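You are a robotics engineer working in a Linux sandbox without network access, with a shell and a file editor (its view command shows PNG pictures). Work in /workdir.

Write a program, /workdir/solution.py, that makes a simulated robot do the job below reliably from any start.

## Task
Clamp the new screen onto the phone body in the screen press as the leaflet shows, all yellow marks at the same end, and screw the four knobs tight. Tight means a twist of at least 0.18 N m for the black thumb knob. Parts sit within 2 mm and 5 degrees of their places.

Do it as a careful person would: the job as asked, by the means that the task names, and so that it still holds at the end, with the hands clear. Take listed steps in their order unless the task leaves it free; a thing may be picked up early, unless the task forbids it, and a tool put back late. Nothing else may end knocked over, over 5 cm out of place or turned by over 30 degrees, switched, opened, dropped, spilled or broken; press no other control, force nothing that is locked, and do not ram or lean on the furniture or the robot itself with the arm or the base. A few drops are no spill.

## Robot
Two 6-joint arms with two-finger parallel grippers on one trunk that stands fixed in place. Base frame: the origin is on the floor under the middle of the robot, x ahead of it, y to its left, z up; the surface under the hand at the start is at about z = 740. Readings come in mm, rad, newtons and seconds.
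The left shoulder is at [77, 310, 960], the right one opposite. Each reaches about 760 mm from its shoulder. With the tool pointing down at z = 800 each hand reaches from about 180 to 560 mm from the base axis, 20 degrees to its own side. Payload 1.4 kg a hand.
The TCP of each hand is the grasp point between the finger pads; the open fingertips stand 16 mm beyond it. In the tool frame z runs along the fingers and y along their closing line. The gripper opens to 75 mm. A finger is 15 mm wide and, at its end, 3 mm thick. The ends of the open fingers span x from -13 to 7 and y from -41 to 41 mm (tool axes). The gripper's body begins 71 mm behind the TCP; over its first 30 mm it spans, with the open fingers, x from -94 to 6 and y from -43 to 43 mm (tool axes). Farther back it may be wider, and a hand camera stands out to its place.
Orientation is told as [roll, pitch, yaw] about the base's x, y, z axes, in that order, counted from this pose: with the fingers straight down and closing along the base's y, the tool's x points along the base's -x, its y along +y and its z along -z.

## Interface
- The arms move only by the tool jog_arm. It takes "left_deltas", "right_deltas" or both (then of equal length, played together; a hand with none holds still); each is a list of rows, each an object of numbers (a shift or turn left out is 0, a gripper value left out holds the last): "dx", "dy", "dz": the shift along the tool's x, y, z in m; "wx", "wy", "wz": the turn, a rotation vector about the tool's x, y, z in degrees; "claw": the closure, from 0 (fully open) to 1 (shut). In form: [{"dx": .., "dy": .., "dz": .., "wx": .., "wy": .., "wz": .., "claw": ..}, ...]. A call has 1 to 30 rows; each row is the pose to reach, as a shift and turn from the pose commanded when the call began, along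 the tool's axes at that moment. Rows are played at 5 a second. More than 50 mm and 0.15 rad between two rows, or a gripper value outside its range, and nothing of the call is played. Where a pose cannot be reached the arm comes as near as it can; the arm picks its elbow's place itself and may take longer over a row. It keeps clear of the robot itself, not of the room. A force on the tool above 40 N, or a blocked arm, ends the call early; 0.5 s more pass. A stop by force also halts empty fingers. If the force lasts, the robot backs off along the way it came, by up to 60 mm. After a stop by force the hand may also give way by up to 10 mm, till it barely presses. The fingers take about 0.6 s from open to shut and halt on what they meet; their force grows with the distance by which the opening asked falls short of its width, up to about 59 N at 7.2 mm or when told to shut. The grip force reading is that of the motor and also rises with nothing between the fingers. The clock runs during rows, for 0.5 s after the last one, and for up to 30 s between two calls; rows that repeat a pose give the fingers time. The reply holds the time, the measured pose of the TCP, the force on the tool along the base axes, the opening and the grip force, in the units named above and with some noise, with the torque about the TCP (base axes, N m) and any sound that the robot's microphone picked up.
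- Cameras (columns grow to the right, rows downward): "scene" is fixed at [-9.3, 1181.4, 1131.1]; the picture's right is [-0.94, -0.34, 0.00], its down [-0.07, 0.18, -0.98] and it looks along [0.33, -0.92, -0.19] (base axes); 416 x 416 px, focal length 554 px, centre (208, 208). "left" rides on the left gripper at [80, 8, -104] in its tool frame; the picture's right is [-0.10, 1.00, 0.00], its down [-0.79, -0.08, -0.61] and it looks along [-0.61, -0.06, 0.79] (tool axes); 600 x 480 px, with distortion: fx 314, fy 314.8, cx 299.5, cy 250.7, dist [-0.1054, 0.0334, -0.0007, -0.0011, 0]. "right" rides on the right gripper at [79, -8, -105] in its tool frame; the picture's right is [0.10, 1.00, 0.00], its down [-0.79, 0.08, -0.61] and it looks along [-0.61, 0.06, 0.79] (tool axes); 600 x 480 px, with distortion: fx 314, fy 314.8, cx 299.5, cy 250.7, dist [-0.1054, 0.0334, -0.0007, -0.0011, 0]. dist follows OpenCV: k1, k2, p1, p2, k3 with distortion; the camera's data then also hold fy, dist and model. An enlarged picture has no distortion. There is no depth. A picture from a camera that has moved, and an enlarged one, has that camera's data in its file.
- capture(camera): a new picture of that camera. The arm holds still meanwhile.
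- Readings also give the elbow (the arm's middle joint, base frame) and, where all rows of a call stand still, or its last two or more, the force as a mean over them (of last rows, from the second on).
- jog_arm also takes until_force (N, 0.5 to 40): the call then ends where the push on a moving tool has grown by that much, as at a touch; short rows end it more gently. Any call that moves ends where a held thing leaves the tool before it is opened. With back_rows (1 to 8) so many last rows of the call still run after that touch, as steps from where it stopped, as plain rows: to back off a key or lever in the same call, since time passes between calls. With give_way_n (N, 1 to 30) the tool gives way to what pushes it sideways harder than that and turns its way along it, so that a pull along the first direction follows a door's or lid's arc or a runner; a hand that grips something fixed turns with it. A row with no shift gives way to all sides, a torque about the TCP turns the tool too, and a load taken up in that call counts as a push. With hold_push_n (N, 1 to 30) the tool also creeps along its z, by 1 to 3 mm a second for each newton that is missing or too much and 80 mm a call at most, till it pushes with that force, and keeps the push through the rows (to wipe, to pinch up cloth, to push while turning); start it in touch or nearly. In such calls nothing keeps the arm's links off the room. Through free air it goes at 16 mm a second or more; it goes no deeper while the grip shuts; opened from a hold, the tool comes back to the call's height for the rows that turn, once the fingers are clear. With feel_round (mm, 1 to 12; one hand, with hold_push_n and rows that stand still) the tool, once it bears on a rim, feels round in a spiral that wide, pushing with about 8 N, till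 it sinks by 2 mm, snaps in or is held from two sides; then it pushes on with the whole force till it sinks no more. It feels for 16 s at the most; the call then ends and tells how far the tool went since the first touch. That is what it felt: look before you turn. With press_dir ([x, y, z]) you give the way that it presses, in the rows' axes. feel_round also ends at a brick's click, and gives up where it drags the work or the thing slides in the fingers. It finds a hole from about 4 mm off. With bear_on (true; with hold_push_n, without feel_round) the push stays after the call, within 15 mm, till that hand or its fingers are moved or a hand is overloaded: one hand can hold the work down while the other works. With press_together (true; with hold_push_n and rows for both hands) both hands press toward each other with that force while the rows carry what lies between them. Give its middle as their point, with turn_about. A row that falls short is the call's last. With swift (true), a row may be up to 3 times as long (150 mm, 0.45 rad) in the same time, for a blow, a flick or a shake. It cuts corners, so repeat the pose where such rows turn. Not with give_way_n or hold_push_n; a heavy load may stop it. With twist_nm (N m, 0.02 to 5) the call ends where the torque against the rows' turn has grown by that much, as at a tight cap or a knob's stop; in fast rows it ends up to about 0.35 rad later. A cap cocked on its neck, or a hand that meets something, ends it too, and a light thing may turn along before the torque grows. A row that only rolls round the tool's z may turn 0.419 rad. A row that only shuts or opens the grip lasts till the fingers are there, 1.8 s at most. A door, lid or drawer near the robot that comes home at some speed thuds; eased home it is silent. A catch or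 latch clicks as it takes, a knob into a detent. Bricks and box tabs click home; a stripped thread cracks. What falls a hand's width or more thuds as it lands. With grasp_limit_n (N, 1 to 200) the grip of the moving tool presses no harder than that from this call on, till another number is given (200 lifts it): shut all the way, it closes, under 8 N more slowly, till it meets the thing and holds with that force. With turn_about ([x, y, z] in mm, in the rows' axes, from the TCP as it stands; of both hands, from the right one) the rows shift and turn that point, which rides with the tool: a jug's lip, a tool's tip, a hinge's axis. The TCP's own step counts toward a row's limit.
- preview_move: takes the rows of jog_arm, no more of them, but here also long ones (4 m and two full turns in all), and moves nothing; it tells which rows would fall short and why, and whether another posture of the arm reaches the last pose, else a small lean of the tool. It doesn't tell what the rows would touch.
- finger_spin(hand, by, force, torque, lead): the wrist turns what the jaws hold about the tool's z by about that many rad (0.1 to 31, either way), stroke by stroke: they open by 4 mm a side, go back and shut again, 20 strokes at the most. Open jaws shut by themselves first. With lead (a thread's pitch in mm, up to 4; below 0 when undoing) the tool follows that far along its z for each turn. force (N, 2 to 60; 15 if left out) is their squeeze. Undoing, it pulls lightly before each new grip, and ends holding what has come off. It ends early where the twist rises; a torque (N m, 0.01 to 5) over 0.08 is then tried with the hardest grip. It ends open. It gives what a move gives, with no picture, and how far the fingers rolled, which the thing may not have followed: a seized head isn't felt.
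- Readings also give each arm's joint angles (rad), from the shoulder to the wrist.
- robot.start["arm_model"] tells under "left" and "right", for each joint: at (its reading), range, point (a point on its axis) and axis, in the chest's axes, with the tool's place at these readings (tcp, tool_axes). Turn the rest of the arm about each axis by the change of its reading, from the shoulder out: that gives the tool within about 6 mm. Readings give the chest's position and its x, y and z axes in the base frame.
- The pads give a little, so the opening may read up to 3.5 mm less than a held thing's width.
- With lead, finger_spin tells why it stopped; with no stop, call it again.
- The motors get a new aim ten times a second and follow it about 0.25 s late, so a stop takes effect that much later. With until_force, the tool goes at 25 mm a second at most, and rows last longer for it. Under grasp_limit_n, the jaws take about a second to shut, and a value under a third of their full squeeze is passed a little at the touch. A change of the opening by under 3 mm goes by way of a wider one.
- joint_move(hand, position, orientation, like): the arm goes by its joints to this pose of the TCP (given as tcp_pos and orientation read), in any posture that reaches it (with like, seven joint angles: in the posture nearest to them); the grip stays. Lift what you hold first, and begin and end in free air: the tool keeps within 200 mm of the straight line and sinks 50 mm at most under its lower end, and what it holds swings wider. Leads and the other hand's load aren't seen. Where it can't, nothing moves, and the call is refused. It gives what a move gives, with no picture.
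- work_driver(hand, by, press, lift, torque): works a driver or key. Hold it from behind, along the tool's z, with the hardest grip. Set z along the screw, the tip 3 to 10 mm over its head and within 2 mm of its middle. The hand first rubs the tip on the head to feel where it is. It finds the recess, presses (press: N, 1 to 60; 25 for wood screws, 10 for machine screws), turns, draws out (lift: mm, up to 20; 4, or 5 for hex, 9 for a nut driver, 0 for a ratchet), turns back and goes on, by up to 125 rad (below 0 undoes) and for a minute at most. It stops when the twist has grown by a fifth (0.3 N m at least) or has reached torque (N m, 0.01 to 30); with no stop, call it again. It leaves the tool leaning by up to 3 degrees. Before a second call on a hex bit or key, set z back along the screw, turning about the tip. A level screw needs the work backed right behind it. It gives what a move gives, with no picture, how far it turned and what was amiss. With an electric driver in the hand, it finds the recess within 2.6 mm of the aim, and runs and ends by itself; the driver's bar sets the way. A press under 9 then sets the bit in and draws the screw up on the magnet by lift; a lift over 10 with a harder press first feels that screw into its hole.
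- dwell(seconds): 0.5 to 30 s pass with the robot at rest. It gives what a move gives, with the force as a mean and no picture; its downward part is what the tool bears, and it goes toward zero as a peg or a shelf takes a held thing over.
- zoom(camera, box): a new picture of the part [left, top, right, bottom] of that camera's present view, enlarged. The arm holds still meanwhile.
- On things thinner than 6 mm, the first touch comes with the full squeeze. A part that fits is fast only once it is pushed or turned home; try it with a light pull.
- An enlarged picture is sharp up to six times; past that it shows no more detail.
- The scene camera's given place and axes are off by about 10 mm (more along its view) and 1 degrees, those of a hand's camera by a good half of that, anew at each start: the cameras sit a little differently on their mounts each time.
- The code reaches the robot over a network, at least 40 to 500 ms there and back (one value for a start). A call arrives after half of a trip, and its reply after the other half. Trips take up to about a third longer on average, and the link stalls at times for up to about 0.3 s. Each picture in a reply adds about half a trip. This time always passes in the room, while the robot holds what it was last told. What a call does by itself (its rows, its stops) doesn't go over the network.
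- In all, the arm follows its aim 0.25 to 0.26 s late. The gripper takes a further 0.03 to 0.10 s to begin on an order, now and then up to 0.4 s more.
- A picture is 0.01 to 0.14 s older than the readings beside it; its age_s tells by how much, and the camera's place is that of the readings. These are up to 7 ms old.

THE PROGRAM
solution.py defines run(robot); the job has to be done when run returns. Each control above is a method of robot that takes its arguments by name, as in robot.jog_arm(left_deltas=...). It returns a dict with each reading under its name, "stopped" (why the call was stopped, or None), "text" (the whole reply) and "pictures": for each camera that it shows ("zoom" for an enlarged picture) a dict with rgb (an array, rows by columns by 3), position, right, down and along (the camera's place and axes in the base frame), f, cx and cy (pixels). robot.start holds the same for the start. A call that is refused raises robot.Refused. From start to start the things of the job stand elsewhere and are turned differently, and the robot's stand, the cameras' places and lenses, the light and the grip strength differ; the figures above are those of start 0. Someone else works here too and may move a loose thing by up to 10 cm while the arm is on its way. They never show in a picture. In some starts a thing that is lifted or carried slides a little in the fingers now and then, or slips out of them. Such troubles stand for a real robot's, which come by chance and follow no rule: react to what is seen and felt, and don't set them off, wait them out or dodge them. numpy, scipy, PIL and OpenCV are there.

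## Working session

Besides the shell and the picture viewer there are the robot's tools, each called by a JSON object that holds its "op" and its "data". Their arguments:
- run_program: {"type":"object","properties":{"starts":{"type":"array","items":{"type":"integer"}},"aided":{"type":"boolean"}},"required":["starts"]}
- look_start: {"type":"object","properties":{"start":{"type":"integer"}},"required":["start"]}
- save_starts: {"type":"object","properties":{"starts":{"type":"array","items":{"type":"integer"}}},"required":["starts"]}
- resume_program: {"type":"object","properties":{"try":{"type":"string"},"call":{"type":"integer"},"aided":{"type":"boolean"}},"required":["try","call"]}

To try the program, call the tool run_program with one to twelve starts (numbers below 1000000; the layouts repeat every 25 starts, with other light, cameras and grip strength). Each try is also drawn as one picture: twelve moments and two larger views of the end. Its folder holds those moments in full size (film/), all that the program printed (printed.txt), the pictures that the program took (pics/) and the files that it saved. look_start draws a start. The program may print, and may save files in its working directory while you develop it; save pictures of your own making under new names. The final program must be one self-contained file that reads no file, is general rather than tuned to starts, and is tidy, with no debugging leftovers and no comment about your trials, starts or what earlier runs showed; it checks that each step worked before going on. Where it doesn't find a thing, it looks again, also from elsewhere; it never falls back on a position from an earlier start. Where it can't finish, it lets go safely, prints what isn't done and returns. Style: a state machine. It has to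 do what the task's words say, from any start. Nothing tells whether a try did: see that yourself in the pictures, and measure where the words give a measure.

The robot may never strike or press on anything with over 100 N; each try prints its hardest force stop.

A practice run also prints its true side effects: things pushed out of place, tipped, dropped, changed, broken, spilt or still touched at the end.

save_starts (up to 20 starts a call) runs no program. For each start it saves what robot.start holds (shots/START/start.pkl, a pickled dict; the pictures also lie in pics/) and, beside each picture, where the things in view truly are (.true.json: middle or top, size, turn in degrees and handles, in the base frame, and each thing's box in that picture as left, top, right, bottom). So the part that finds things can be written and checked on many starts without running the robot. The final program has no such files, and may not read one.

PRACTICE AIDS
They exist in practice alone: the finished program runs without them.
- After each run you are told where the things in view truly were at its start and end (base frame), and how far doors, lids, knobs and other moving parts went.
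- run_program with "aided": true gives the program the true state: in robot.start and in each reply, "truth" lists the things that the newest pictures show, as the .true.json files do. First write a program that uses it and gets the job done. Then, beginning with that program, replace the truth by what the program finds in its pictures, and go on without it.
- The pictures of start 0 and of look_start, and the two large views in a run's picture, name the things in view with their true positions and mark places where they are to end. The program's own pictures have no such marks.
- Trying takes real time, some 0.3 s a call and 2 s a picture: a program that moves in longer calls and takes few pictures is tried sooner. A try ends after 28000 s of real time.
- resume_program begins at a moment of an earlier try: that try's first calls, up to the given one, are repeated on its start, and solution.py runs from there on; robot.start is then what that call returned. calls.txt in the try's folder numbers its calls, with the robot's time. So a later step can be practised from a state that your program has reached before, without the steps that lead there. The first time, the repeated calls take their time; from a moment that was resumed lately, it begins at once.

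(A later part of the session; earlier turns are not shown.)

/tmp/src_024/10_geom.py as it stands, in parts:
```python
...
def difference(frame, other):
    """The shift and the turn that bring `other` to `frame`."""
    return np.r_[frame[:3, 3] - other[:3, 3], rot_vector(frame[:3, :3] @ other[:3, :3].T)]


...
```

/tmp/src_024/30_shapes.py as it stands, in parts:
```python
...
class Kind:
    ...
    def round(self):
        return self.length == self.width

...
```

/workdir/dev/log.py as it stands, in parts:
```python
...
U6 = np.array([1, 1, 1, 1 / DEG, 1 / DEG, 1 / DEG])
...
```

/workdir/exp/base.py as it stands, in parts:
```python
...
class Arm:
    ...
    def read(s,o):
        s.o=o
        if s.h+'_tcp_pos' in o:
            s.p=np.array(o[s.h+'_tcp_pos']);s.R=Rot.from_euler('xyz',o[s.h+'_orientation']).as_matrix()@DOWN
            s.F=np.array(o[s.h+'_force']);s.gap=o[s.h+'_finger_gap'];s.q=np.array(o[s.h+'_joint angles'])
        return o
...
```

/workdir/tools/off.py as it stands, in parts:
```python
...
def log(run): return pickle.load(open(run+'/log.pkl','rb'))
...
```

```bash
cd /workdir && python3 - <<'E'
exec(open('/workdir/tools/off.py').read())
D=pickle.load(open('/tmp/sent.pkl','rb'))
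rows=[]
for r,L in D.items():
    I=[e for e in L if e['kind']=='fit' and e['state'] in('INSPECT','VERIFY')]; T=[e for e in L if e['kind']=='sent' and e['state']=='TIGHTEN' and e['tag']=='turn_knob']
    if not T: continue
    a=[e for e in I if e['n']<T[0]['n']][-1]; b=[e for e in I if e['n']>T[0]['n']][0]
    d=difference(b['frame'],a['frame'])*U6; d0=difference(a['frame'],I[0]['frame'])*U6
    rows.append((sum(e['torque'][2]>0.57 for e in T),r,d[[0,1,5]].round(1),d0[[0,1,5]].round(1)))
for x in sorted(rows,key=lambda x:x[0]): print(x[0],x[1],'in tighten',x[2],'before',x[3])
for r in ('021/2','021/11'):
    L=log('runs/%s_start%s'%tuple(r.split('/'))); last=None;o=[]
    for e in L:
        if e['kind']=='call':
            b=[t for t in e['o'].get('truth',[]) if 'press base' in t['name']]
            if b and (b[0]['centre'][:2],b[0]['yaw'])!=last: last=(b[0]['centre'][:2],b[0]['yaw']); o.append('%d:%d,%d,%d'%(e['n'],*last[0],last[1]))
    print(r,' '.join(o[-14:]))
print([t for t in e['o'].get('truth',[])][:1] if e['kind']=='call' else '')
T=[e for e in L if e['kind']=='call' and e['o'].get('truth')][-5]['o']['truth']; print([t for t in T if 'knob' in t['name']][:1],[t for t in T if 'base' in t['name']][:1])
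E
```

```text
0 024/55 in tighten [1.  2.1 0.2] before [-0.5 -2.3 -0.2]
0 024/64 in tighten [0.5 2.8 0.2] before [ 0.3 -2.  -0.2]
0 024/66 in tighten [0.7 1.7 0.2] before [-0.4 -2.4 -0.3]
0 024/70 in tighten [-0.1  0.7 -0.1] before [ 0.2 -0.  -0.1]
0 024/63 in tighten [-0.3 -0.  -0.1] before [-0.7 -0.1  0. ]
0 023/44 in tighten [1.  3.5 0.4] before [-1.3 -2.8 -0.3]
0 022/24 in tighten [1.2 2.4 0.2] before [-0.3 -3.1 -0.3]
1 024/58 in tighten [0.8 2.6 0.3] before [-0.5 -1.7 -0.1]
1 023/27 in tighten [-0.2  0.5 -0.3] before [ 0.3 -0.3  0.1]
1 023/38 in tighten [ 0.2  0.1 -0. ] before [ 0.4 -0.4 -0. ]
1 023/47 in tighten [0.8 2.4 0.2] before [-0.4 -2.2 -0.1]
1 023/48 in tighten [ 0.3 -0.2 -0. ] before [ 0.4 -0.7 -0. ]
1 022/20 in tighten [-0.1  0.4 -0.1] before [-0.3 -0.4 -0.1]
1 022/9 in tighten [-1.7 -0.4  0.2] before [0.5 0.1 0.1]
1 022/17 in tighten [ 1.2  3.2 -0.1] before [-1.9 -3.2 -0.3]
2 024/50 in tighten [0.8 2.6 0.2] before [-1.3 -2.9 -0.2]
2 024/61 in tighten [1.7 2.5 0.2] before [-0.6 -1.7 -0.2]
2 024/68 in tighten [-0.5  0.1 -0.2] before [-0.  -0.2  0. ]
2 023/43 in tighten [-0.6 -0.1 -0.1] before [0.3 1.1 0.1]
2 023/29 in tighten [0.9 3.  0.2] before [-0.4  0.   0. ]
2 022/1 in tighten [-0.3  0.3 -0.1] before [0.5 0.3 0.1]
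3 024/53 in tighten [-0.8 -0.8  0.1] before [ 0.8 -1.2 -0.1]
3 024/67 in tighten [1.1 2.9 0.3] before [-1.8 -2.3 -0.5]
3 023/31 in tighten [1.4 2.3 0.2] before [-1.8 -2.8 -0.5]
3 023/34 in tighten [ 0.2  0.3 -0. ] before [-0. -0.  0.]
3 022/15 in tighten [0.2 0.3 0. ] before [-0.8 -0.2  0. ]
4 024/60 in tighten [-0.4  0.4 -0.4] before [-0.7 -3.  -0.2]
4 023/40 in tighten [ 0.   1.  -0.1] before [ 0.2 -0.3  0.1]
4 022/12 in tighten [-0.6  0.6 -0.1] before [ 0.6 -0.1  0. ]
4 022/21 in tighten [-0.2  0.6 -0.2] before [ 0.5 -0.5  0.1]
5 022/7 in tighten [-0.3 -0.8 -0.2] before [ 0.  -0.6 -0. ]
021/2 1:538,100,-90 447:537,99,-91 495:536,99,-91 499:534,98,-92 503:533,97,-93 1095:533,96,-93 1213:533,97,-93 1214:533,97,-94 1335:532,97,-94
021/11 1:538,150,-90 1221:538,150,-91

[{'name': 'black thumb knob', 'centre': [504.0, 104.0, 809.0], 'size': [26.0, 26.0, 15.0], 'yaw': 90.0, 'tilt': 0, 'foot_top_z': [801.0, 816.0]}] [{'name': 'screen press base', 'centre': [538.0, 150.0, 779.0], 'size': [124.0, 176.0, 62.0], 'yaw': -91.0, 'tilt': 0, 'foot_top_z': [748.0, 810.0]}]
```

```bash
cd /workdir && wc -l src/*.py && cat src/70_job.py
```

```text
   20 src/00_head.py
  114 src/10_geom.py
  105 src/20_kin.py
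  208 src/30_shapes.py
  375 src/40_vision.py
  253 src/50_arm.py
  283 src/60_plan.py
  616 src/70_job.py
 1974 total
# ---------------------------------------------------------------- the job

class State(Enum):
    CALIBRATE = auto()
    SURVEY = auto()
    CHOOSE = auto()
    MEASURE = auto()
    PICK = auto()
    SET_DOWN = auto()
    INSERT = auto()
    START_KNOB = auto()
    RUN_DOWN = auto()
    VERIFY = auto()
    TIGHTEN = auto()
    INSPECT = auto()
    RECOVER = auto()
    LEAVE = auto()
    END = auto()


PRESS_LOOKOUTS = [(520, 100), (520, -50), (450, 220), (400, 50), (580, 160), (450, -180)]
SURVEY_POINTS = [(610, 110), (470, 100), (320, 110), (320, 330), (470, 330), (610, 330)]
FINGERTIP_POSES = [(290, 405, 0), (260, 350, -5), (270, 280, -10), (260, 215, -5), (260, 150, -5)]     # x, y, lean
FINGERTIP_BOX = [155, 120, 445, 300]
SEARCH = [(0, 0), (0, 0), (-1.2, 0), (1.2, 0), (0, 0), (-0.7, 1), (-0.7, -1), (0.7, 1), (0.7, -1), (-2.5, 0), (2.5, 0)]
FULL_GRIP, SPIN_GRIP = 200, 20     # N
RUN_DOWN_Z = KNOB.seat_z        # a knob that goes lower on its own tips its bar
TIGHT_TWIST, WRIST_FRICTION = 0.18, 0.09     # N m
EMPTY_GAP = 5
MOST_SETBACKS, MOST_SURVEYS, MOST_ROUNDS, MOST_SECONDS = 40, 6, 14, 4400


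class Job:
    """Each state has a method of its name, which gives the next state or raises a Setback."""

    def __init__(self, robot):
        self.robot, self.bench = robot, Bench()
        self.left, self.right = self.arms = Arm(robot, "left"), Arm(robot, "right")
        self.arm = None             # the arm that is at work; the other one is parked
        self.part = self.grasp = None
        self.holding = False
        self.board_colours = {}
        self.calibrated = self.press_lost = False
        self.setbacks = self.surveys = self.rounds = 0

    def after_setback(self, state):
        self.setbacks += 1
        if state in (State.PICK, State.SET_DOWN):
            self.bench.failed_tips.append(self.grasp.tip)
        if state is State.LEAVE:
            return State.END
        return State.LEAVE if self.effort > (1.1 if self.holding else 1) else State.RECOVER

    def left_undone(self):
        missing = [f"{kind.name} not in the press" for kind in LEAFLET for _ in self.bench.free_seats(kind)]
        return missing + ["knob not tight" for knob in self.knobs if not knob.tight]

    @property
    def effort(self):
        """How much of the allowed setbacks or time is used up."""
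        return max(self.setbacks / MOST_SETBACKS, *(arm.time / MOST_SECONDS for arm in self.arms))

    @property
    def knobs(self):
        return [part for part in self.bench.shape.seated if part.kind is KNOB]

    # ------------------------------------------------------------ states

    def calibrate(self):
        """Finds the press, and from many views of it how each arm's readings are off."""
        bench, tips, sightings = self.bench, {}, []
        for arm in self.arms:
            arm.anchor()
            self.park(arm)
        for arm in self.arms:
            self.use(arm)
            tips[arm] = self.find_fingertips()
            arm.mount = moved(arm.read_mount, -apply(arm.read_mount, tips[arm]))
            view, fit = self.find_press()
            prior = level(np.r_[fit.frame[:2, 3], PRESS_Z], heading(fit.frame[:3, 0]))
            for joints in [None, *self.varied_viewpoints(prior[:3, 3])]:
                if joints is not None:
                    arm.travel(joints, z=TRAVEL_Z + 15)
                    view = arm.look(bench.press[:3, 3], 115)
                    guesses = [moved(bench.press, EZ * z, EZ * yaw * DEG) for z in (-10, 0, 10) for yaw in (-3, 0, 3)]
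                    loose = spread_of(30, 30, 6, 6)
                    fit = refine([view], bench.shape, locate([view], bench.shape, guesses, loose, 35).frame, loose, 2)
                if fit.good(0.7):
                    sightings.append((arm, arm.angles, inverse(view.frame) @ fit.frame))
                    bench.press = bench.board = calibrate(self.arms, sightings, tips, prior)
            if sum(sighting[0] is arm for sighting in sightings) < (3 if self.setbacks else 5):
                raise Setback(f"the {arm.side} camera has too few good views of the press")
        self.right.least_y = bench.board[1, 3] - CLEAR_OF_WALL
        self.calibrated = True
        return State.SURVEY

    def survey(self):
        """Looks over the whole bench, each time from other places."""
        self.bench.loose, self.bench.mistaken = [], []
        nudge, yaw = 40 * toward(2.0 * self.surveys) * min(self.surveys, 1), 0.4 * np.sin(2.0 * self.surveys)
        self.surveys += 1
        for arm in (self.right, self.left):
            self.use(arm)
            views = [self.look_from_above(np.array([x, arm.sign * y, TABLE_Z]) + nudge, 340, yaw) for x, y in SURVEY_POINTS]
            views = [view for view in views if view is not None]
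            self.board_colours[arm] = board_colour(views, self.bench.board)
            for view in views:
                self.note_parts(view)
        return State.CHOOSE

    def choose(self):
        kind = next((kind for kind in LEAFLET if self.bench.free_seats(kind)), None)
        if self.effort > 1:
            return State.LEAVE
        if any(knob.frame[2, 3] > RUN_DOWN_Z + 0.3 for knob in self.knobs):
            return State.RUN_DOWN
        if kind is None:
            return State.TIGHTEN if self.left_undone() and self.rounds < MOST_ROUNDS else State.LEAVE
        least = SURE if self.surveys < 2 else 0.7 if self.surveys < 3 else 0
        candidates = [part for part in self.bench.loose if part.kind is kind and part.score > least]
        if not candidates:
            return State.SURVEY if self.surveys < MOST_SURVEYS else State.LEAVE
        self.part = max(candidates, key=lambda part: part.score)
        return State.MEASURE

    def measure(self):
        """Finds from two near views how the chosen part lies, and plans how to take it."""
        part, kind, bench = self.part, self.part.kind, self.bench
        arm = self.use(self.left if part.middle[1] > -60 + (part.middle[0] - 400) / 3 else self.right)
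        views, frame = [], None
        for joints in self.stereo_viewpoints(part.middle, 225 + kind.length / 4, (48 if kind is KNOB else 30) * DEG):
            arm.travel(joints, FULL_GAP)
            views.append(arm.look(part.middle, kind.length / 2 + 28))
        fit = views and find_lie(views, kind, part.frame)
        if fit and fit.good(0.75 if kind is COLLAR else 0.6):
            frame = marked_end_first(views, kind, fit.frame) if kind in MARKED else fit.frame
        if frame is None or bench.is_seated(Part(kind, frame), 3 if kind.flat else 10):
            bench.loose.remove(part)
            bench.mistaken.append(part)
            if part.score > SURE:
                self.look_around(part.middle)
            return State.CHOOSE
        part.frame, part.score = stood_up(kind, frame), MEASURED
        if kind is not KNOB and any(self.confirm_seated(seat) for seat in bench.seats_under(part)):
            return State.CHOOSE
        self.grasp = bench.plan(self.left, self.right, part)
        if self.grasp is None:
            bench.loose.remove(part)
            raise Setback(f"a {kind.name} cannot be reached")
        return State.PICK

    def pick(self):
        part, kind, grasp = self.part, self.part.kind, self.grasp
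        arm = self.use(grasp.arm)
        self.straddle()
        grasp.grip = grasp.taken = settled(kind, inverse(arm.tip) @ stood_up(kind, part.frame))
        self.holding = True
        arm.set_gap(0, grasp_limit_n=FULL_GRIP)
        self.check_hold()
        arm.rise(40)
        self.check_hold()
        self.sight_grip(arm.look(apply(arm.tip @ grasp.grip, kind.middle), kind.length / 2 + 20))
        if grasp.seat is None:
            return State.SET_DOWN
        return State.START_KNOB if kind is KNOB else State.INSERT

    def set_down(self):
        """Puts the held part where the left hand can take it well, or else back where it was."""
        arm, grasp = self.arm, self.grasp
        joints = self.bench.to_ground(arm, self.part, grasp.grip, self.left)
        joints = grasp.joints if joints is None else joints
        grasp.tip, grasp.seat = forward(arm.sign, joints), None
        arm.travel(arm.at_height(joints, grasp.tip[2, 3] + 14), pace=0.6)
        if arm.gap < EMPTY_GAP:
            raise Setback(f"the {self.part.kind.name} has slipped out of the fingers")
        arm.aim(grasp.tip, np.zeros(3), 5, 25)
        arm.swing_down(grasp.tip[2, 3], 6)
        self.let_go()
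        self.part.set_downs += 1
        self.setbacks += self.part.set_downs > 2
        return State.LEAVE if self.effort > 1 else State.MEASURE

    def insert(self):
        """Sets the held part on its pins or studs, aiming anew from each touch until it slides down them."""
        arm, kind = self.arm, self.part.kind
        self.hover()
        for offset in SEARCH:
            self.touch_down(offset)
            if self.height_in_press() > kind.entry_z - 1.2:
                arm.swing(arm.tip[2, 3] + 9)
            elif self.slide_home():
                self.let_go()
                return State.VERIFY
            else:
                arm.rise(kind.entry_z + 14 - self.height_in_press())
                self.sight_work()
        raise Setback(f"the {kind.name} does not go in")

    def start_knob(self):
        """Sets the knob on its stud and turns it under a light push, until a light pull no longer lifts it."""
        arm = self.arm
        for offset in SEARCH:
            self.hover()
            self.touch_down(offset)
            stud = apply(self.bench.press, self.grasp.seat[:3, 3])
            tips = [moved(turned_about(arm.tip, stud, -EZ * turn), -6 * EZ) for turn in np.linspace(0, FIRST_TURN, 13)[1:]]
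            commands = arm.led([self.reach(tip) for tip in tips])
            arm.play(commands + commands[-1:])
            if self.is_stuck():
                return self.leave_on_thread()
        raise Setback("the knob does not find its thread")

    def run_down(self):
        """Turns the highest knob down until it is about to bear on its collar."""
        arm, knob = self.left, max(self.knobs, key=lambda knob: knob.frame[2, 3])
        longest = self.go_to_knob(knob)
        for _ in range(40):
            left = (knob.frame[2, 3] - RUN_DOWN_Z) / THREAD_PITCH * 2 * np.pi
            if left < 20 * DEG:
                return State.INSPECT
            path = longest[:int(left / STROKE_STEP) + 2]
            self.take_knob(path[0], SPIN_GRIP)
            if self.turn_knob(knob, arm.led(path[1:])):
                raise Setback("the fingers slipped off the knob")
            back = arm.led(path[-2::-1])
            arm.play([arm.command, *back, back[-1], path[0] - arm.offsets], SPIN_GAP)
        raise Setback("the knob does not run down")

    def verify(self):
        if not self.confirm_seated(self.grasp.seat):
            raise Setback(f"the {self.part.kind.name} does not sit in its place")
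        return State.CHOOSE

    def tighten(self):
        """One stroke for each knob in turn, so that the bars stay level. The twist is read after each short step."""
        self.rounds += 1
        for knob in [knob for knob in self.knobs if not knob.tight]:
            path = self.go_to_knob(knob)
            self.take_knob(path[0], FULL_GRIP)
            commands = self.arm.led(path[1:])
            for first in range(0, len(commands) - 1, 2):
                slipped_off = self.turn_knob(knob, commands[first:first + 2])
                knob.hard_steps += self.arm.torque[2] > TIGHT_TWIST + WRIST_FRICTION
                if knob.tight or slipped_off:
                    break
            self.arm.relax()
            self.arm.set_gap(SPIN_GAP)
        return State.CHOOSE if self.left_undone() else State.INSPECT

    def inspect(self):
        """Sees whether each knob is on its stud, and as far down as its turns say."""
        unseen = self.knobs
        for side in (0, 1):
            if unseen:
                view = self.overlook_press(side)
                unseen = [knob for knob in unseen if not self.sight_seated(knob, view)]
        for knob in unseen:
            self.bench.shape.seated.remove(knob)
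            self.look_around(apply(self.bench.press, knob.middle))
        return State.CHOOSE

    def recover(self):
        """Gets the hand clear, and finds again what may have moved."""
        arm, bench, part = self.arm, self.bench, self.part
        if not self.calibrated:
            return State.CALIBRATE
        near_ground = arm.tip[2, 3] < bench.ground_z(arm.tip[:3, 3]) + 15
        if not self.holding:
            arm.set_gap(max(arm.gap, SPIN_GAP))
        elif arm.gap < EMPTY_GAP or near_ground and not self.has_hold():
            self.let_go()
            part.frame[2, 3] = bench.ground_z(part.middle)
        elif self.is_stuck():
            if part.kind is KNOB and self.grasp.seat is not None and self.height_in_press() > KNOB.seat_z:
                return self.leave_on_thread()
            self.let_go()
        arm.rise(max(TRAVEL_Z - arm.tip[2, 3], 10))
        if self.press_lost:
            frame = self.find_press()[1].frame
            bench.press, self.press_lost = level(np.r_[frame[:2, 3], PRESS_Z], heading(frame[:3, 0])), False
        if self.holding:
            return State.SET_DOWN
        if part not in bench.loose:
            return State.INSPECT
        self.look_around(part.middle)
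        return State.CHOOSE

    def leave(self):
        if self.holding:
            self.arm.swing_down(self.bench.ground_z(self.arm.tip[:3, 3]))
            self.let_go()
        elif self.arm is not None:
            self.arm.set_gap(max(self.arm.gap, SPIN_GAP))
        for arm in self.arms:
            self.park(arm)
        return State.END

    # ------------------------------------------------------------ handling

    @staticmethod
    def park(arm):
        arm.travel(joints_for(arm.sign, pose((290, arm.sign * 405, 940), tool_rotation(0, 0))), FULL_GAP)

    def use(self, arm):
        if self.arm not in (None, arm):
            self.park(self.arm)
        self.arm = arm
        return arm

    def straddle(self):
        """Brings the open fingers down on both sides of the part, correcting the aim by each miss."""
        arm, part, grasp = self.arm, self.part, self.grasp
        top, correction = part.rims[:, 2].max(), np.zeros(3)
        hover = arm.at_height(grasp.joints, top + 14)
        lookout = self.lookout_above(hover)
        arm.travel(lookout, grasp.gap)
        self.track_part(spread_of(6, 2.5, 1, 3), 14)
        if lookout is not hover:
            arm.follow([hover], pace=0.5)
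        within = 5 if not part.kind.round else 3 if grasp.seat is None else 2
        for attempt in range(3):
            arm.aim(moved(grasp.tip, correction), np.zeros(3), within / 2.2, 25)
            arm.swing_down(grasp.tip[2, 3], 6 if grasp.on_ground else 0)
            if grasp.seat is not None:
                self.track_part(spread_of(3, 1.5, 1, 2), 6)
            miss, middle_line = grasp.tip[:3, 3] - arm.tip[:3, 3], arm.tip[:3, :3] @ WEDGE
            beside = miss - middle_line * miss[2] / middle_line[2]
            ahead, across, _ = beside @ rot(EZ * yaw_of(arm.tip))
            if abs(ahead) < within * (1 + attempt / 4) and abs(across) < 7 and -miss[2] < max(grasp.depth - 1, 3 + attempt / 2):
                return
            correction += 0.7 * beside
            arm.swing(top + 8)
        raise Setback(f"the fingers do not get down beside the {part.kind.name}")

    def has_hold(self):
        return -4 < self.arm.gap - self.grasp.width < 2.5

    def check_hold(self):
        if not self.has_hold():
            raise Setback(f"the {self.part.kind.name} is not held well")

    def is_stuck(self):
        """Pulls lightly on the held part."""
        arm, z = self.arm, self.arm.tip[2, 3]
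        arm.swing(z + (16 if self.part.kind.round else 22))
        if arm.tip[2, 3] > z + 8:
            return False
        arm.swing(z)
        return True

    def let_go(self):
        arm, part = self.arm, self.part
        arm.relax()
        part.frame = arm.tip @ self.grasp.grip
        arm.set_gap(max(arm.gap, part.kind.width - 2) + (10 if part.kind.flat else 16))
        self.holding = False
        arm.rise(45)

    def leave_on_thread(self):
        self.bench.loose.remove(self.part)
        z = THREAD_START - THREAD_PITCH * FIRST_TURN / (2 * np.pi)
        self.bench.shape.seated.append(Part(KNOB, moved(self.grasp.seat, EZ * z)))
        self.let_go()
        return State.RUN_DOWN

    def reach(self, tip):
        joints, _ = nearest_joints(self.arm.sign, tip, tip[:3, 3], 3 * DEG)
        if joints is None:
            raise Setback("the place is out of reach")
        return joints

    def go_to_knob(self, knob):
        """Brings the open fingers over a seated knob. Gives the path of a stroke."""
        arm = self.use(self.left)
        path = self.bench.stroke(arm, knob)
        if len(path) > 3:
            arm.travel(arm.at_height(path[0], PRESS_Z + STUD_TOP + 25), SPIN_GAP, z=TRAVEL_Z - 10)
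            self.sight_press(arm.look())
            path = self.bench.stroke(arm, knob)
        if len(path) <= 3:
            raise Setback("there is no room to turn a knob")
        return path

    def take_knob(self, joints, grip):
        arm, tip = self.arm, forward(self.arm.sign, joints)
        if norm(arm.tip[:3, 3] - tip[:3, 3]) > 4:
            arm.aim(tip, np.zeros(3), 2, 0)
            arm.swing_down(tip[2, 3])
        arm.play([arm.command], 0, grasp_limit_n=grip)
        if not -5 < arm.gap - KNOB.width < 2.5:
            raise Setback("the knob is not between the fingers")

    def turn_knob(self, knob, commands):
        """Turns the held knob and keeps count of its height. Gives the reason if the robot stopped early."""
        yaw = yaw_of(self.arm.tip)
        stopped = self.arm.send(commands + commands[-1:])
        knob.frame = moved(knob.frame, -EZ * THREAD_PITCH * wrap(yaw - yaw_of(self.arm.tip)) / (2 * np.pi))
        return stopped

    def hover(self):
        arm, goal = self.arm, self.grasp.goal
        entry = forward(arm.sign, goal)[:3, 3]
        z = entry[2] + 18
        arm.travel(arm.at_height(goal, z), z=z if norm(arm.tip[:3, 3] - entry) < 30 else TRAVEL_Z, pace=0.6)
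        self.sight_work()
        self.aim_at_seat((0, 0), 2.5)
        self.sight_work()

    def aim_at_seat(self, offset, within):
        """Aims the held part at its entry, or beside it by an offset ahead of and across the hand."""
        arm, kind, grasp = self.arm, self.part.kind, self.grasp
        yaw = yaw_of(forward(arm.sign, grasp.goal))
        entry = moved(self.bench.press @ moved(grasp.seat, EZ * kind.entry_z), rot(EZ * yaw)[:, :2] @ offset)
        arm.aim(hand_for(kind, entry, grasp.grip, yaw), grasp.grip[:3, 3], within, 0 if kind.round else 47)

    def touch_down(self, offset):
        """Swings the held part down on its entry, or beside it by an offset."""
        arm, kind = self.arm, self.part.kind
        self.aim_at_seat(offset, 0.5 if kind is KNOB else 0.7)
        arm.swing_down(arm.tip[2, 3] - self.height_in_press() + kind.entry_z, 7.5)
        self.sight_work()

    def slide_home(self):
        """Lowers the part along its guides while the fingertips have room. Gives whether it can be let go."""
        arm, kind = self.arm, self.part.kind
        lowest = kind.seat_z + max(self.height_in_press() - (inverse(self.bench.press) @ arm.tip)[2, 3], 0)
        for beyond in (4, 8):
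            if self.height_in_press() > lowest + 3:
                arm.lower(arm.tip[2, 3] - self.height_in_press() + lowest - beyond)
                if self.height_in_press() > lowest + 3:
                    arm.play(arm.command + WRIST_SHAKE)
                self.sight_work()
        underside = apply(inverse(self.bench.press) @ arm.tip @ self.grasp.grip, kind.rims * [1, 1, 0])
        return underside[:, 2].max() < max(lowest + 6, kind.entry_z - 5)

    def height_in_press(self):
        return (inverse(self.bench.press) @ self.arm.tip @ self.grasp.grip)[2, 3]

    # ------------------------------------------------------------ looking

    def look_from_above(self, point, distance, yaw):
        options = (self.arm.viewpoint(point, distance, yaw, lean * DEG) for lean in range(0, 50, 4))
        joints = next((joints for joints in options if joints is not None), None)
        if joints is None:
            return None
        self.arm.travel(joints, None if self.holding else FULL_GAP)
        return self.arm.look()

    def varied_viewpoints(self, point):
        arm, options = self.arm, []
        for distance, yaw, lean in product((230, 270, 320, 370, 420), range(-80, 81, 20), range(-10, 61, 10)):
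            joints = arm.viewpoint(point, distance, bearing(arm.sign, point) + yaw * DEG, lean * DEG)
            if joints is not None and forward(arm.sign, joints)[2, 3] > TRAVEL_Z + 15 and (distance < 350 or len(options) < 16):
                options.append(joints)
        chosen = [arm.joints]
        for _ in range(min(8, len(options))):
            chosen.append(max(options, key=lambda joints: norm((joints - np.array(chosen)) * [2, 1, 1, 1, 1, 0.4]).min()))
        return sorted(chosen[1:], key=lambda joints: joints[5])

    def stereo_viewpoints(self, point, distance, apart):
        """The steepest view of a point, and one from about this angle beside it."""
        arm, options = self.arm, []
        for yaw, lean, farther in product(range(-60, 61, 20), range(-15, 51, 5), (0, 40, 80)):
            joints = arm.viewpoint(point, distance + farther, bearing(arm.sign, point) + yaw * DEG, lean * DEG)
            if joints is not None and forward(arm.sign, joints)[2, 3] > TRAVEL_Z - 10:
                ray = unit(apply(forward(arm.sign, joints), arm.mount[:3, 3]) - point)
                options.append((np.arccos(ray[2]) + abs(yaw) / 600 + farther / 250 + 0.1 * strain(joints), ray, joints))
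        if not options:
            return ()
        _, first_ray, first = min(options, key=lambda option: option[0])
        second = min(options, key=lambda option: option[0] + 3 * abs(norm(option[1] - first_ray) - apart))[2]
        return first, second

    def find_fingertips(self):
        arm, views = self.arm, []
        for x, y, lean in FINGERTIP_POSES:
            arm.travel(joints_for(arm.sign, pose((x, arm.sign * y, 940), tool_rotation(0, lean * DEG))), FULL_GAP)
            views.append(arm.look(box=FINGERTIP_BOX))
        middles = [fingertips(pair, arm.read_mount) for pair in combinations(views, 2)]
        middles = [middle for middle in middles if middle is not None]
        if not middles:
            raise Setback(f"the {arm.side} camera does not show its fingertips")
        return np.median(middles, 0)

    def find_press(self):
        known = [] if self.bench.press is None else [self.bench.press[:2, 3]]
        for (x, y), (distance, aside) in product(known + PRESS_LOOKOUTS, ((350, 0), (310, 0.4))):
            point = np.array([x, y, PRESS_Z])
            view = self.look_from_above(point, distance, bearing(self.arm.sign, point) + aside)
            fit = view and spot_press(view, self.bench.shape)
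            if fit:
                return view, fit
        raise Setback("the press is nowhere to be seen")

    def note_parts(self, view):
        bench = self.bench
        for new in spot_parts(view, self.board_colours[self.arm], bench.ground_z):
            if bench.is_seated(new, 15) or apply(inverse(bench.board), new.middle)[0] > BOARD_HALF[0] + 35:
                continue
            twins = new.twins_among(bench.loose)
            if all(part.score < new.score for part in twins) and len(new.twins_among(bench.mistaken)) < 2:
                bench.loose = [part for part in bench.loose if part not in twins] + [new]

    def look_around(self, point):
        for aside in (-0.4, 0.4):
            view = self.look_from_above(point, 330, bearing(self.arm.sign, point) + aside)
            if view is not None:
                self.note_parts(view)

    def lookout_above(self, hover):
        """The lowest place above the hover from which the chosen part shows well, neither hidden nor edge-on."""
        arm, rims, blockers = self.arm, self.part.rims, self.bench.blockers(self.part)

        def merit(joints):
            camera = forward(arm.sign, joints) @ arm.mount
            eye, pictured = camera[:3, 3], arm.lens.covers(arm.lens.project(apply(inverse(camera), rims)), 20)
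            steepness = unit(eye - self.grasp.tip[:3, 3])[2]
            return np.mean(pictured & in_sight(rims, eye, blockers)) + 2 * min(steepness, 0.47) - eye[2] / 300

        return max(arm.plumb(hover, max(TRAVEL_Z, forward(arm.sign, hover)[2, 3]) + 10, 10), key=merit)

    def track_part(self, spread, reach):
        """Finds the part between the open fingers, and moves the planned grasp along with it.

        The farther from its expected place it is found, the better it has to fit."""
        part, kind, grasp = self.part, self.part.kind, self.grasp
        view = self.arm.look(part.middle, kind.length / 2 + 22)
        view.blockers += self.bench.blockers(part)
        guesses = [moved(part.frame, EZ * z) for z in range(-12, 13, 4) if abs(z) < reach]
        fit = locate([view], kind, guesses, spread, reach, keep=12)
        change = difference(fit.frame, part.frame)
        if not fit.good(0.5 + 0.4 * ramp(norm(change[:2]), 7, 15)):
            raise Setback(f"the {kind.name} is no longer where it was")
        grasp.tip = moved(turned_about(grasp.tip, part.frame[:3, 3], EZ * change[5]), change[:3])
        part.frame = fit.frame

    def sight_grip(self, view):
        """Finds how the part lies in the fingers. Its distance from the camera is kept unless it has slid."""
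        tip, grasp, kind = self.arm.tip, self.grasp, self.part.kind
        axes = block_diag(tip[:3, :3], tip[:3, :3])
        spread = axes @ np.diag([1, 0.4, 1, 0.3 * DEG, 0.3 * DEG, 0.5 * DEG])
        sight = unit(apply(tip, grasp.taken[:3, 3]) - view.eye)
        spread[:3] -= 0.95 * np.outer(sight, sight) @ spread[:3]
        fit = locate([view], kind, [tip @ grasp.taken], spread, 4)
        if not fit.good(0.75):
            guesses = [turned_about(tip @ grasp.taken, tip[:3, 3], tip[:3, 1] * turn * DEG) for turn in range(-24, 25, 4)]
            slid = locate([view], kind, guesses, axes @ np.diag([4, 0.4, 4, 0.5 * DEG, 5 * DEG, 0.5 * DEG]), 14)
            if slid.good(max(fit.share + 0.15, 0.6)):
                fit, grasp.taken = slid, inverse(tip) @ slid.frame
        if fit.good():
            grasp.grip = inverse(tip) @ fit.frame

    def sight_press(self, view):
        bench = self.bench
        guess = level(bench.press[:3, 3], heading(bench.press[:3, 0]))
        fit = locate([view], bench.shape, [moved(guess, EZ * z) for z in (0, -2.5, 2.5)], spread_of(3, 2, 0.4, 1), 7)
        if not fit.good():
            self.press_lost = True
            raise Setback("the press is no longer where it was")
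        bench.press = fit.frame

    def overlook_press(self, side=0):
        arm, middle = self.use(self.left), apply(self.bench.press, EZ * 25)
        arm.travel(self.stereo_viewpoints(middle, 230, 30 * DEG)[side], FULL_GAP)
        view = arm.look(middle, 100)
        self.sight_press(view)
        return view

    def confirm_seated(self, seat):
        """Sees whether the chosen part sits in the seat, and if so counts it as done."""
        placed = Part(self.part.kind, moved(seat, EZ * self.part.kind.seat_z))
        if not any(self.sight_seated(placed, self.overlook_press(side)) for side in (0, 1)):
            return False
        self.bench.loose.remove(self.part)
        self.bench.shape.seated.append(placed)
        return True

    def sight_seated(self, part, view):
        """Whether the part sits in its place in the press. A bar's pose and a knob's height are brought up to date."""
        bench, kind = self.bench, part.kind
        expected = bench.press @ part.frame
        if kind.round:
            view = self.arm.look(apply(expected, kind.middle), 35)
        fit = locate([view], kind, [expected], spread_of(0.1, 3, 0.3, 1) if kind is KNOB else spread_of(2, 0.3, 0.3, 1.5), 4)
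        miss = difference(fit.frame, expected)[:3]
        if not fit.good() or norm(miss[:2]) > 2.2:
            return False
        if kind is KNOB:
            if miss[2] > 2.5:
                part.frame, part.hard_steps = moved(part.frame, EZ * miss[2]), 0
            return True
        if kind is BAR:
            part.frame = inverse(bench.press) @ fit.frame
        caught = locate([view], kind, caught_poses(kind, expected), spread_of(2, 1, 1, 1.5), 4, keep=4)
        return miss[2] < 2.5 and caught.share < fit.share + 0.15

    def sight_work(self):
        arm, kind = self.arm, self.part.kind
        self.check_hold()
        centre = apply(arm.tip, self.grasp.grip[:3, 3])
        view = arm.look(centre - EZ * 15, 75 if kind.round else 200)
        self.sight_grip(arm.look(centre, 28) if kind.round else view)
        view.blockers += kind.solids(arm.tip @ self.grasp.grip)
        self.sight_press(view)


def run(robot):
    job, state = Job(robot), State.CALIBRATE
    while state is not State.END:
        try:
            state = getattr(job, state.name.lower())()
        except Exception as setback:        # a Setback, a refused call or a fit that broke down
            print(f"{state.name.lower()}: {setback}")
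            state = job.after_setback(state)
    undone = job.left_undone()
    print("Not done: " + "; ".join(undone) if undone else "Done: the screen is clamped and the four knobs are tight.")
```

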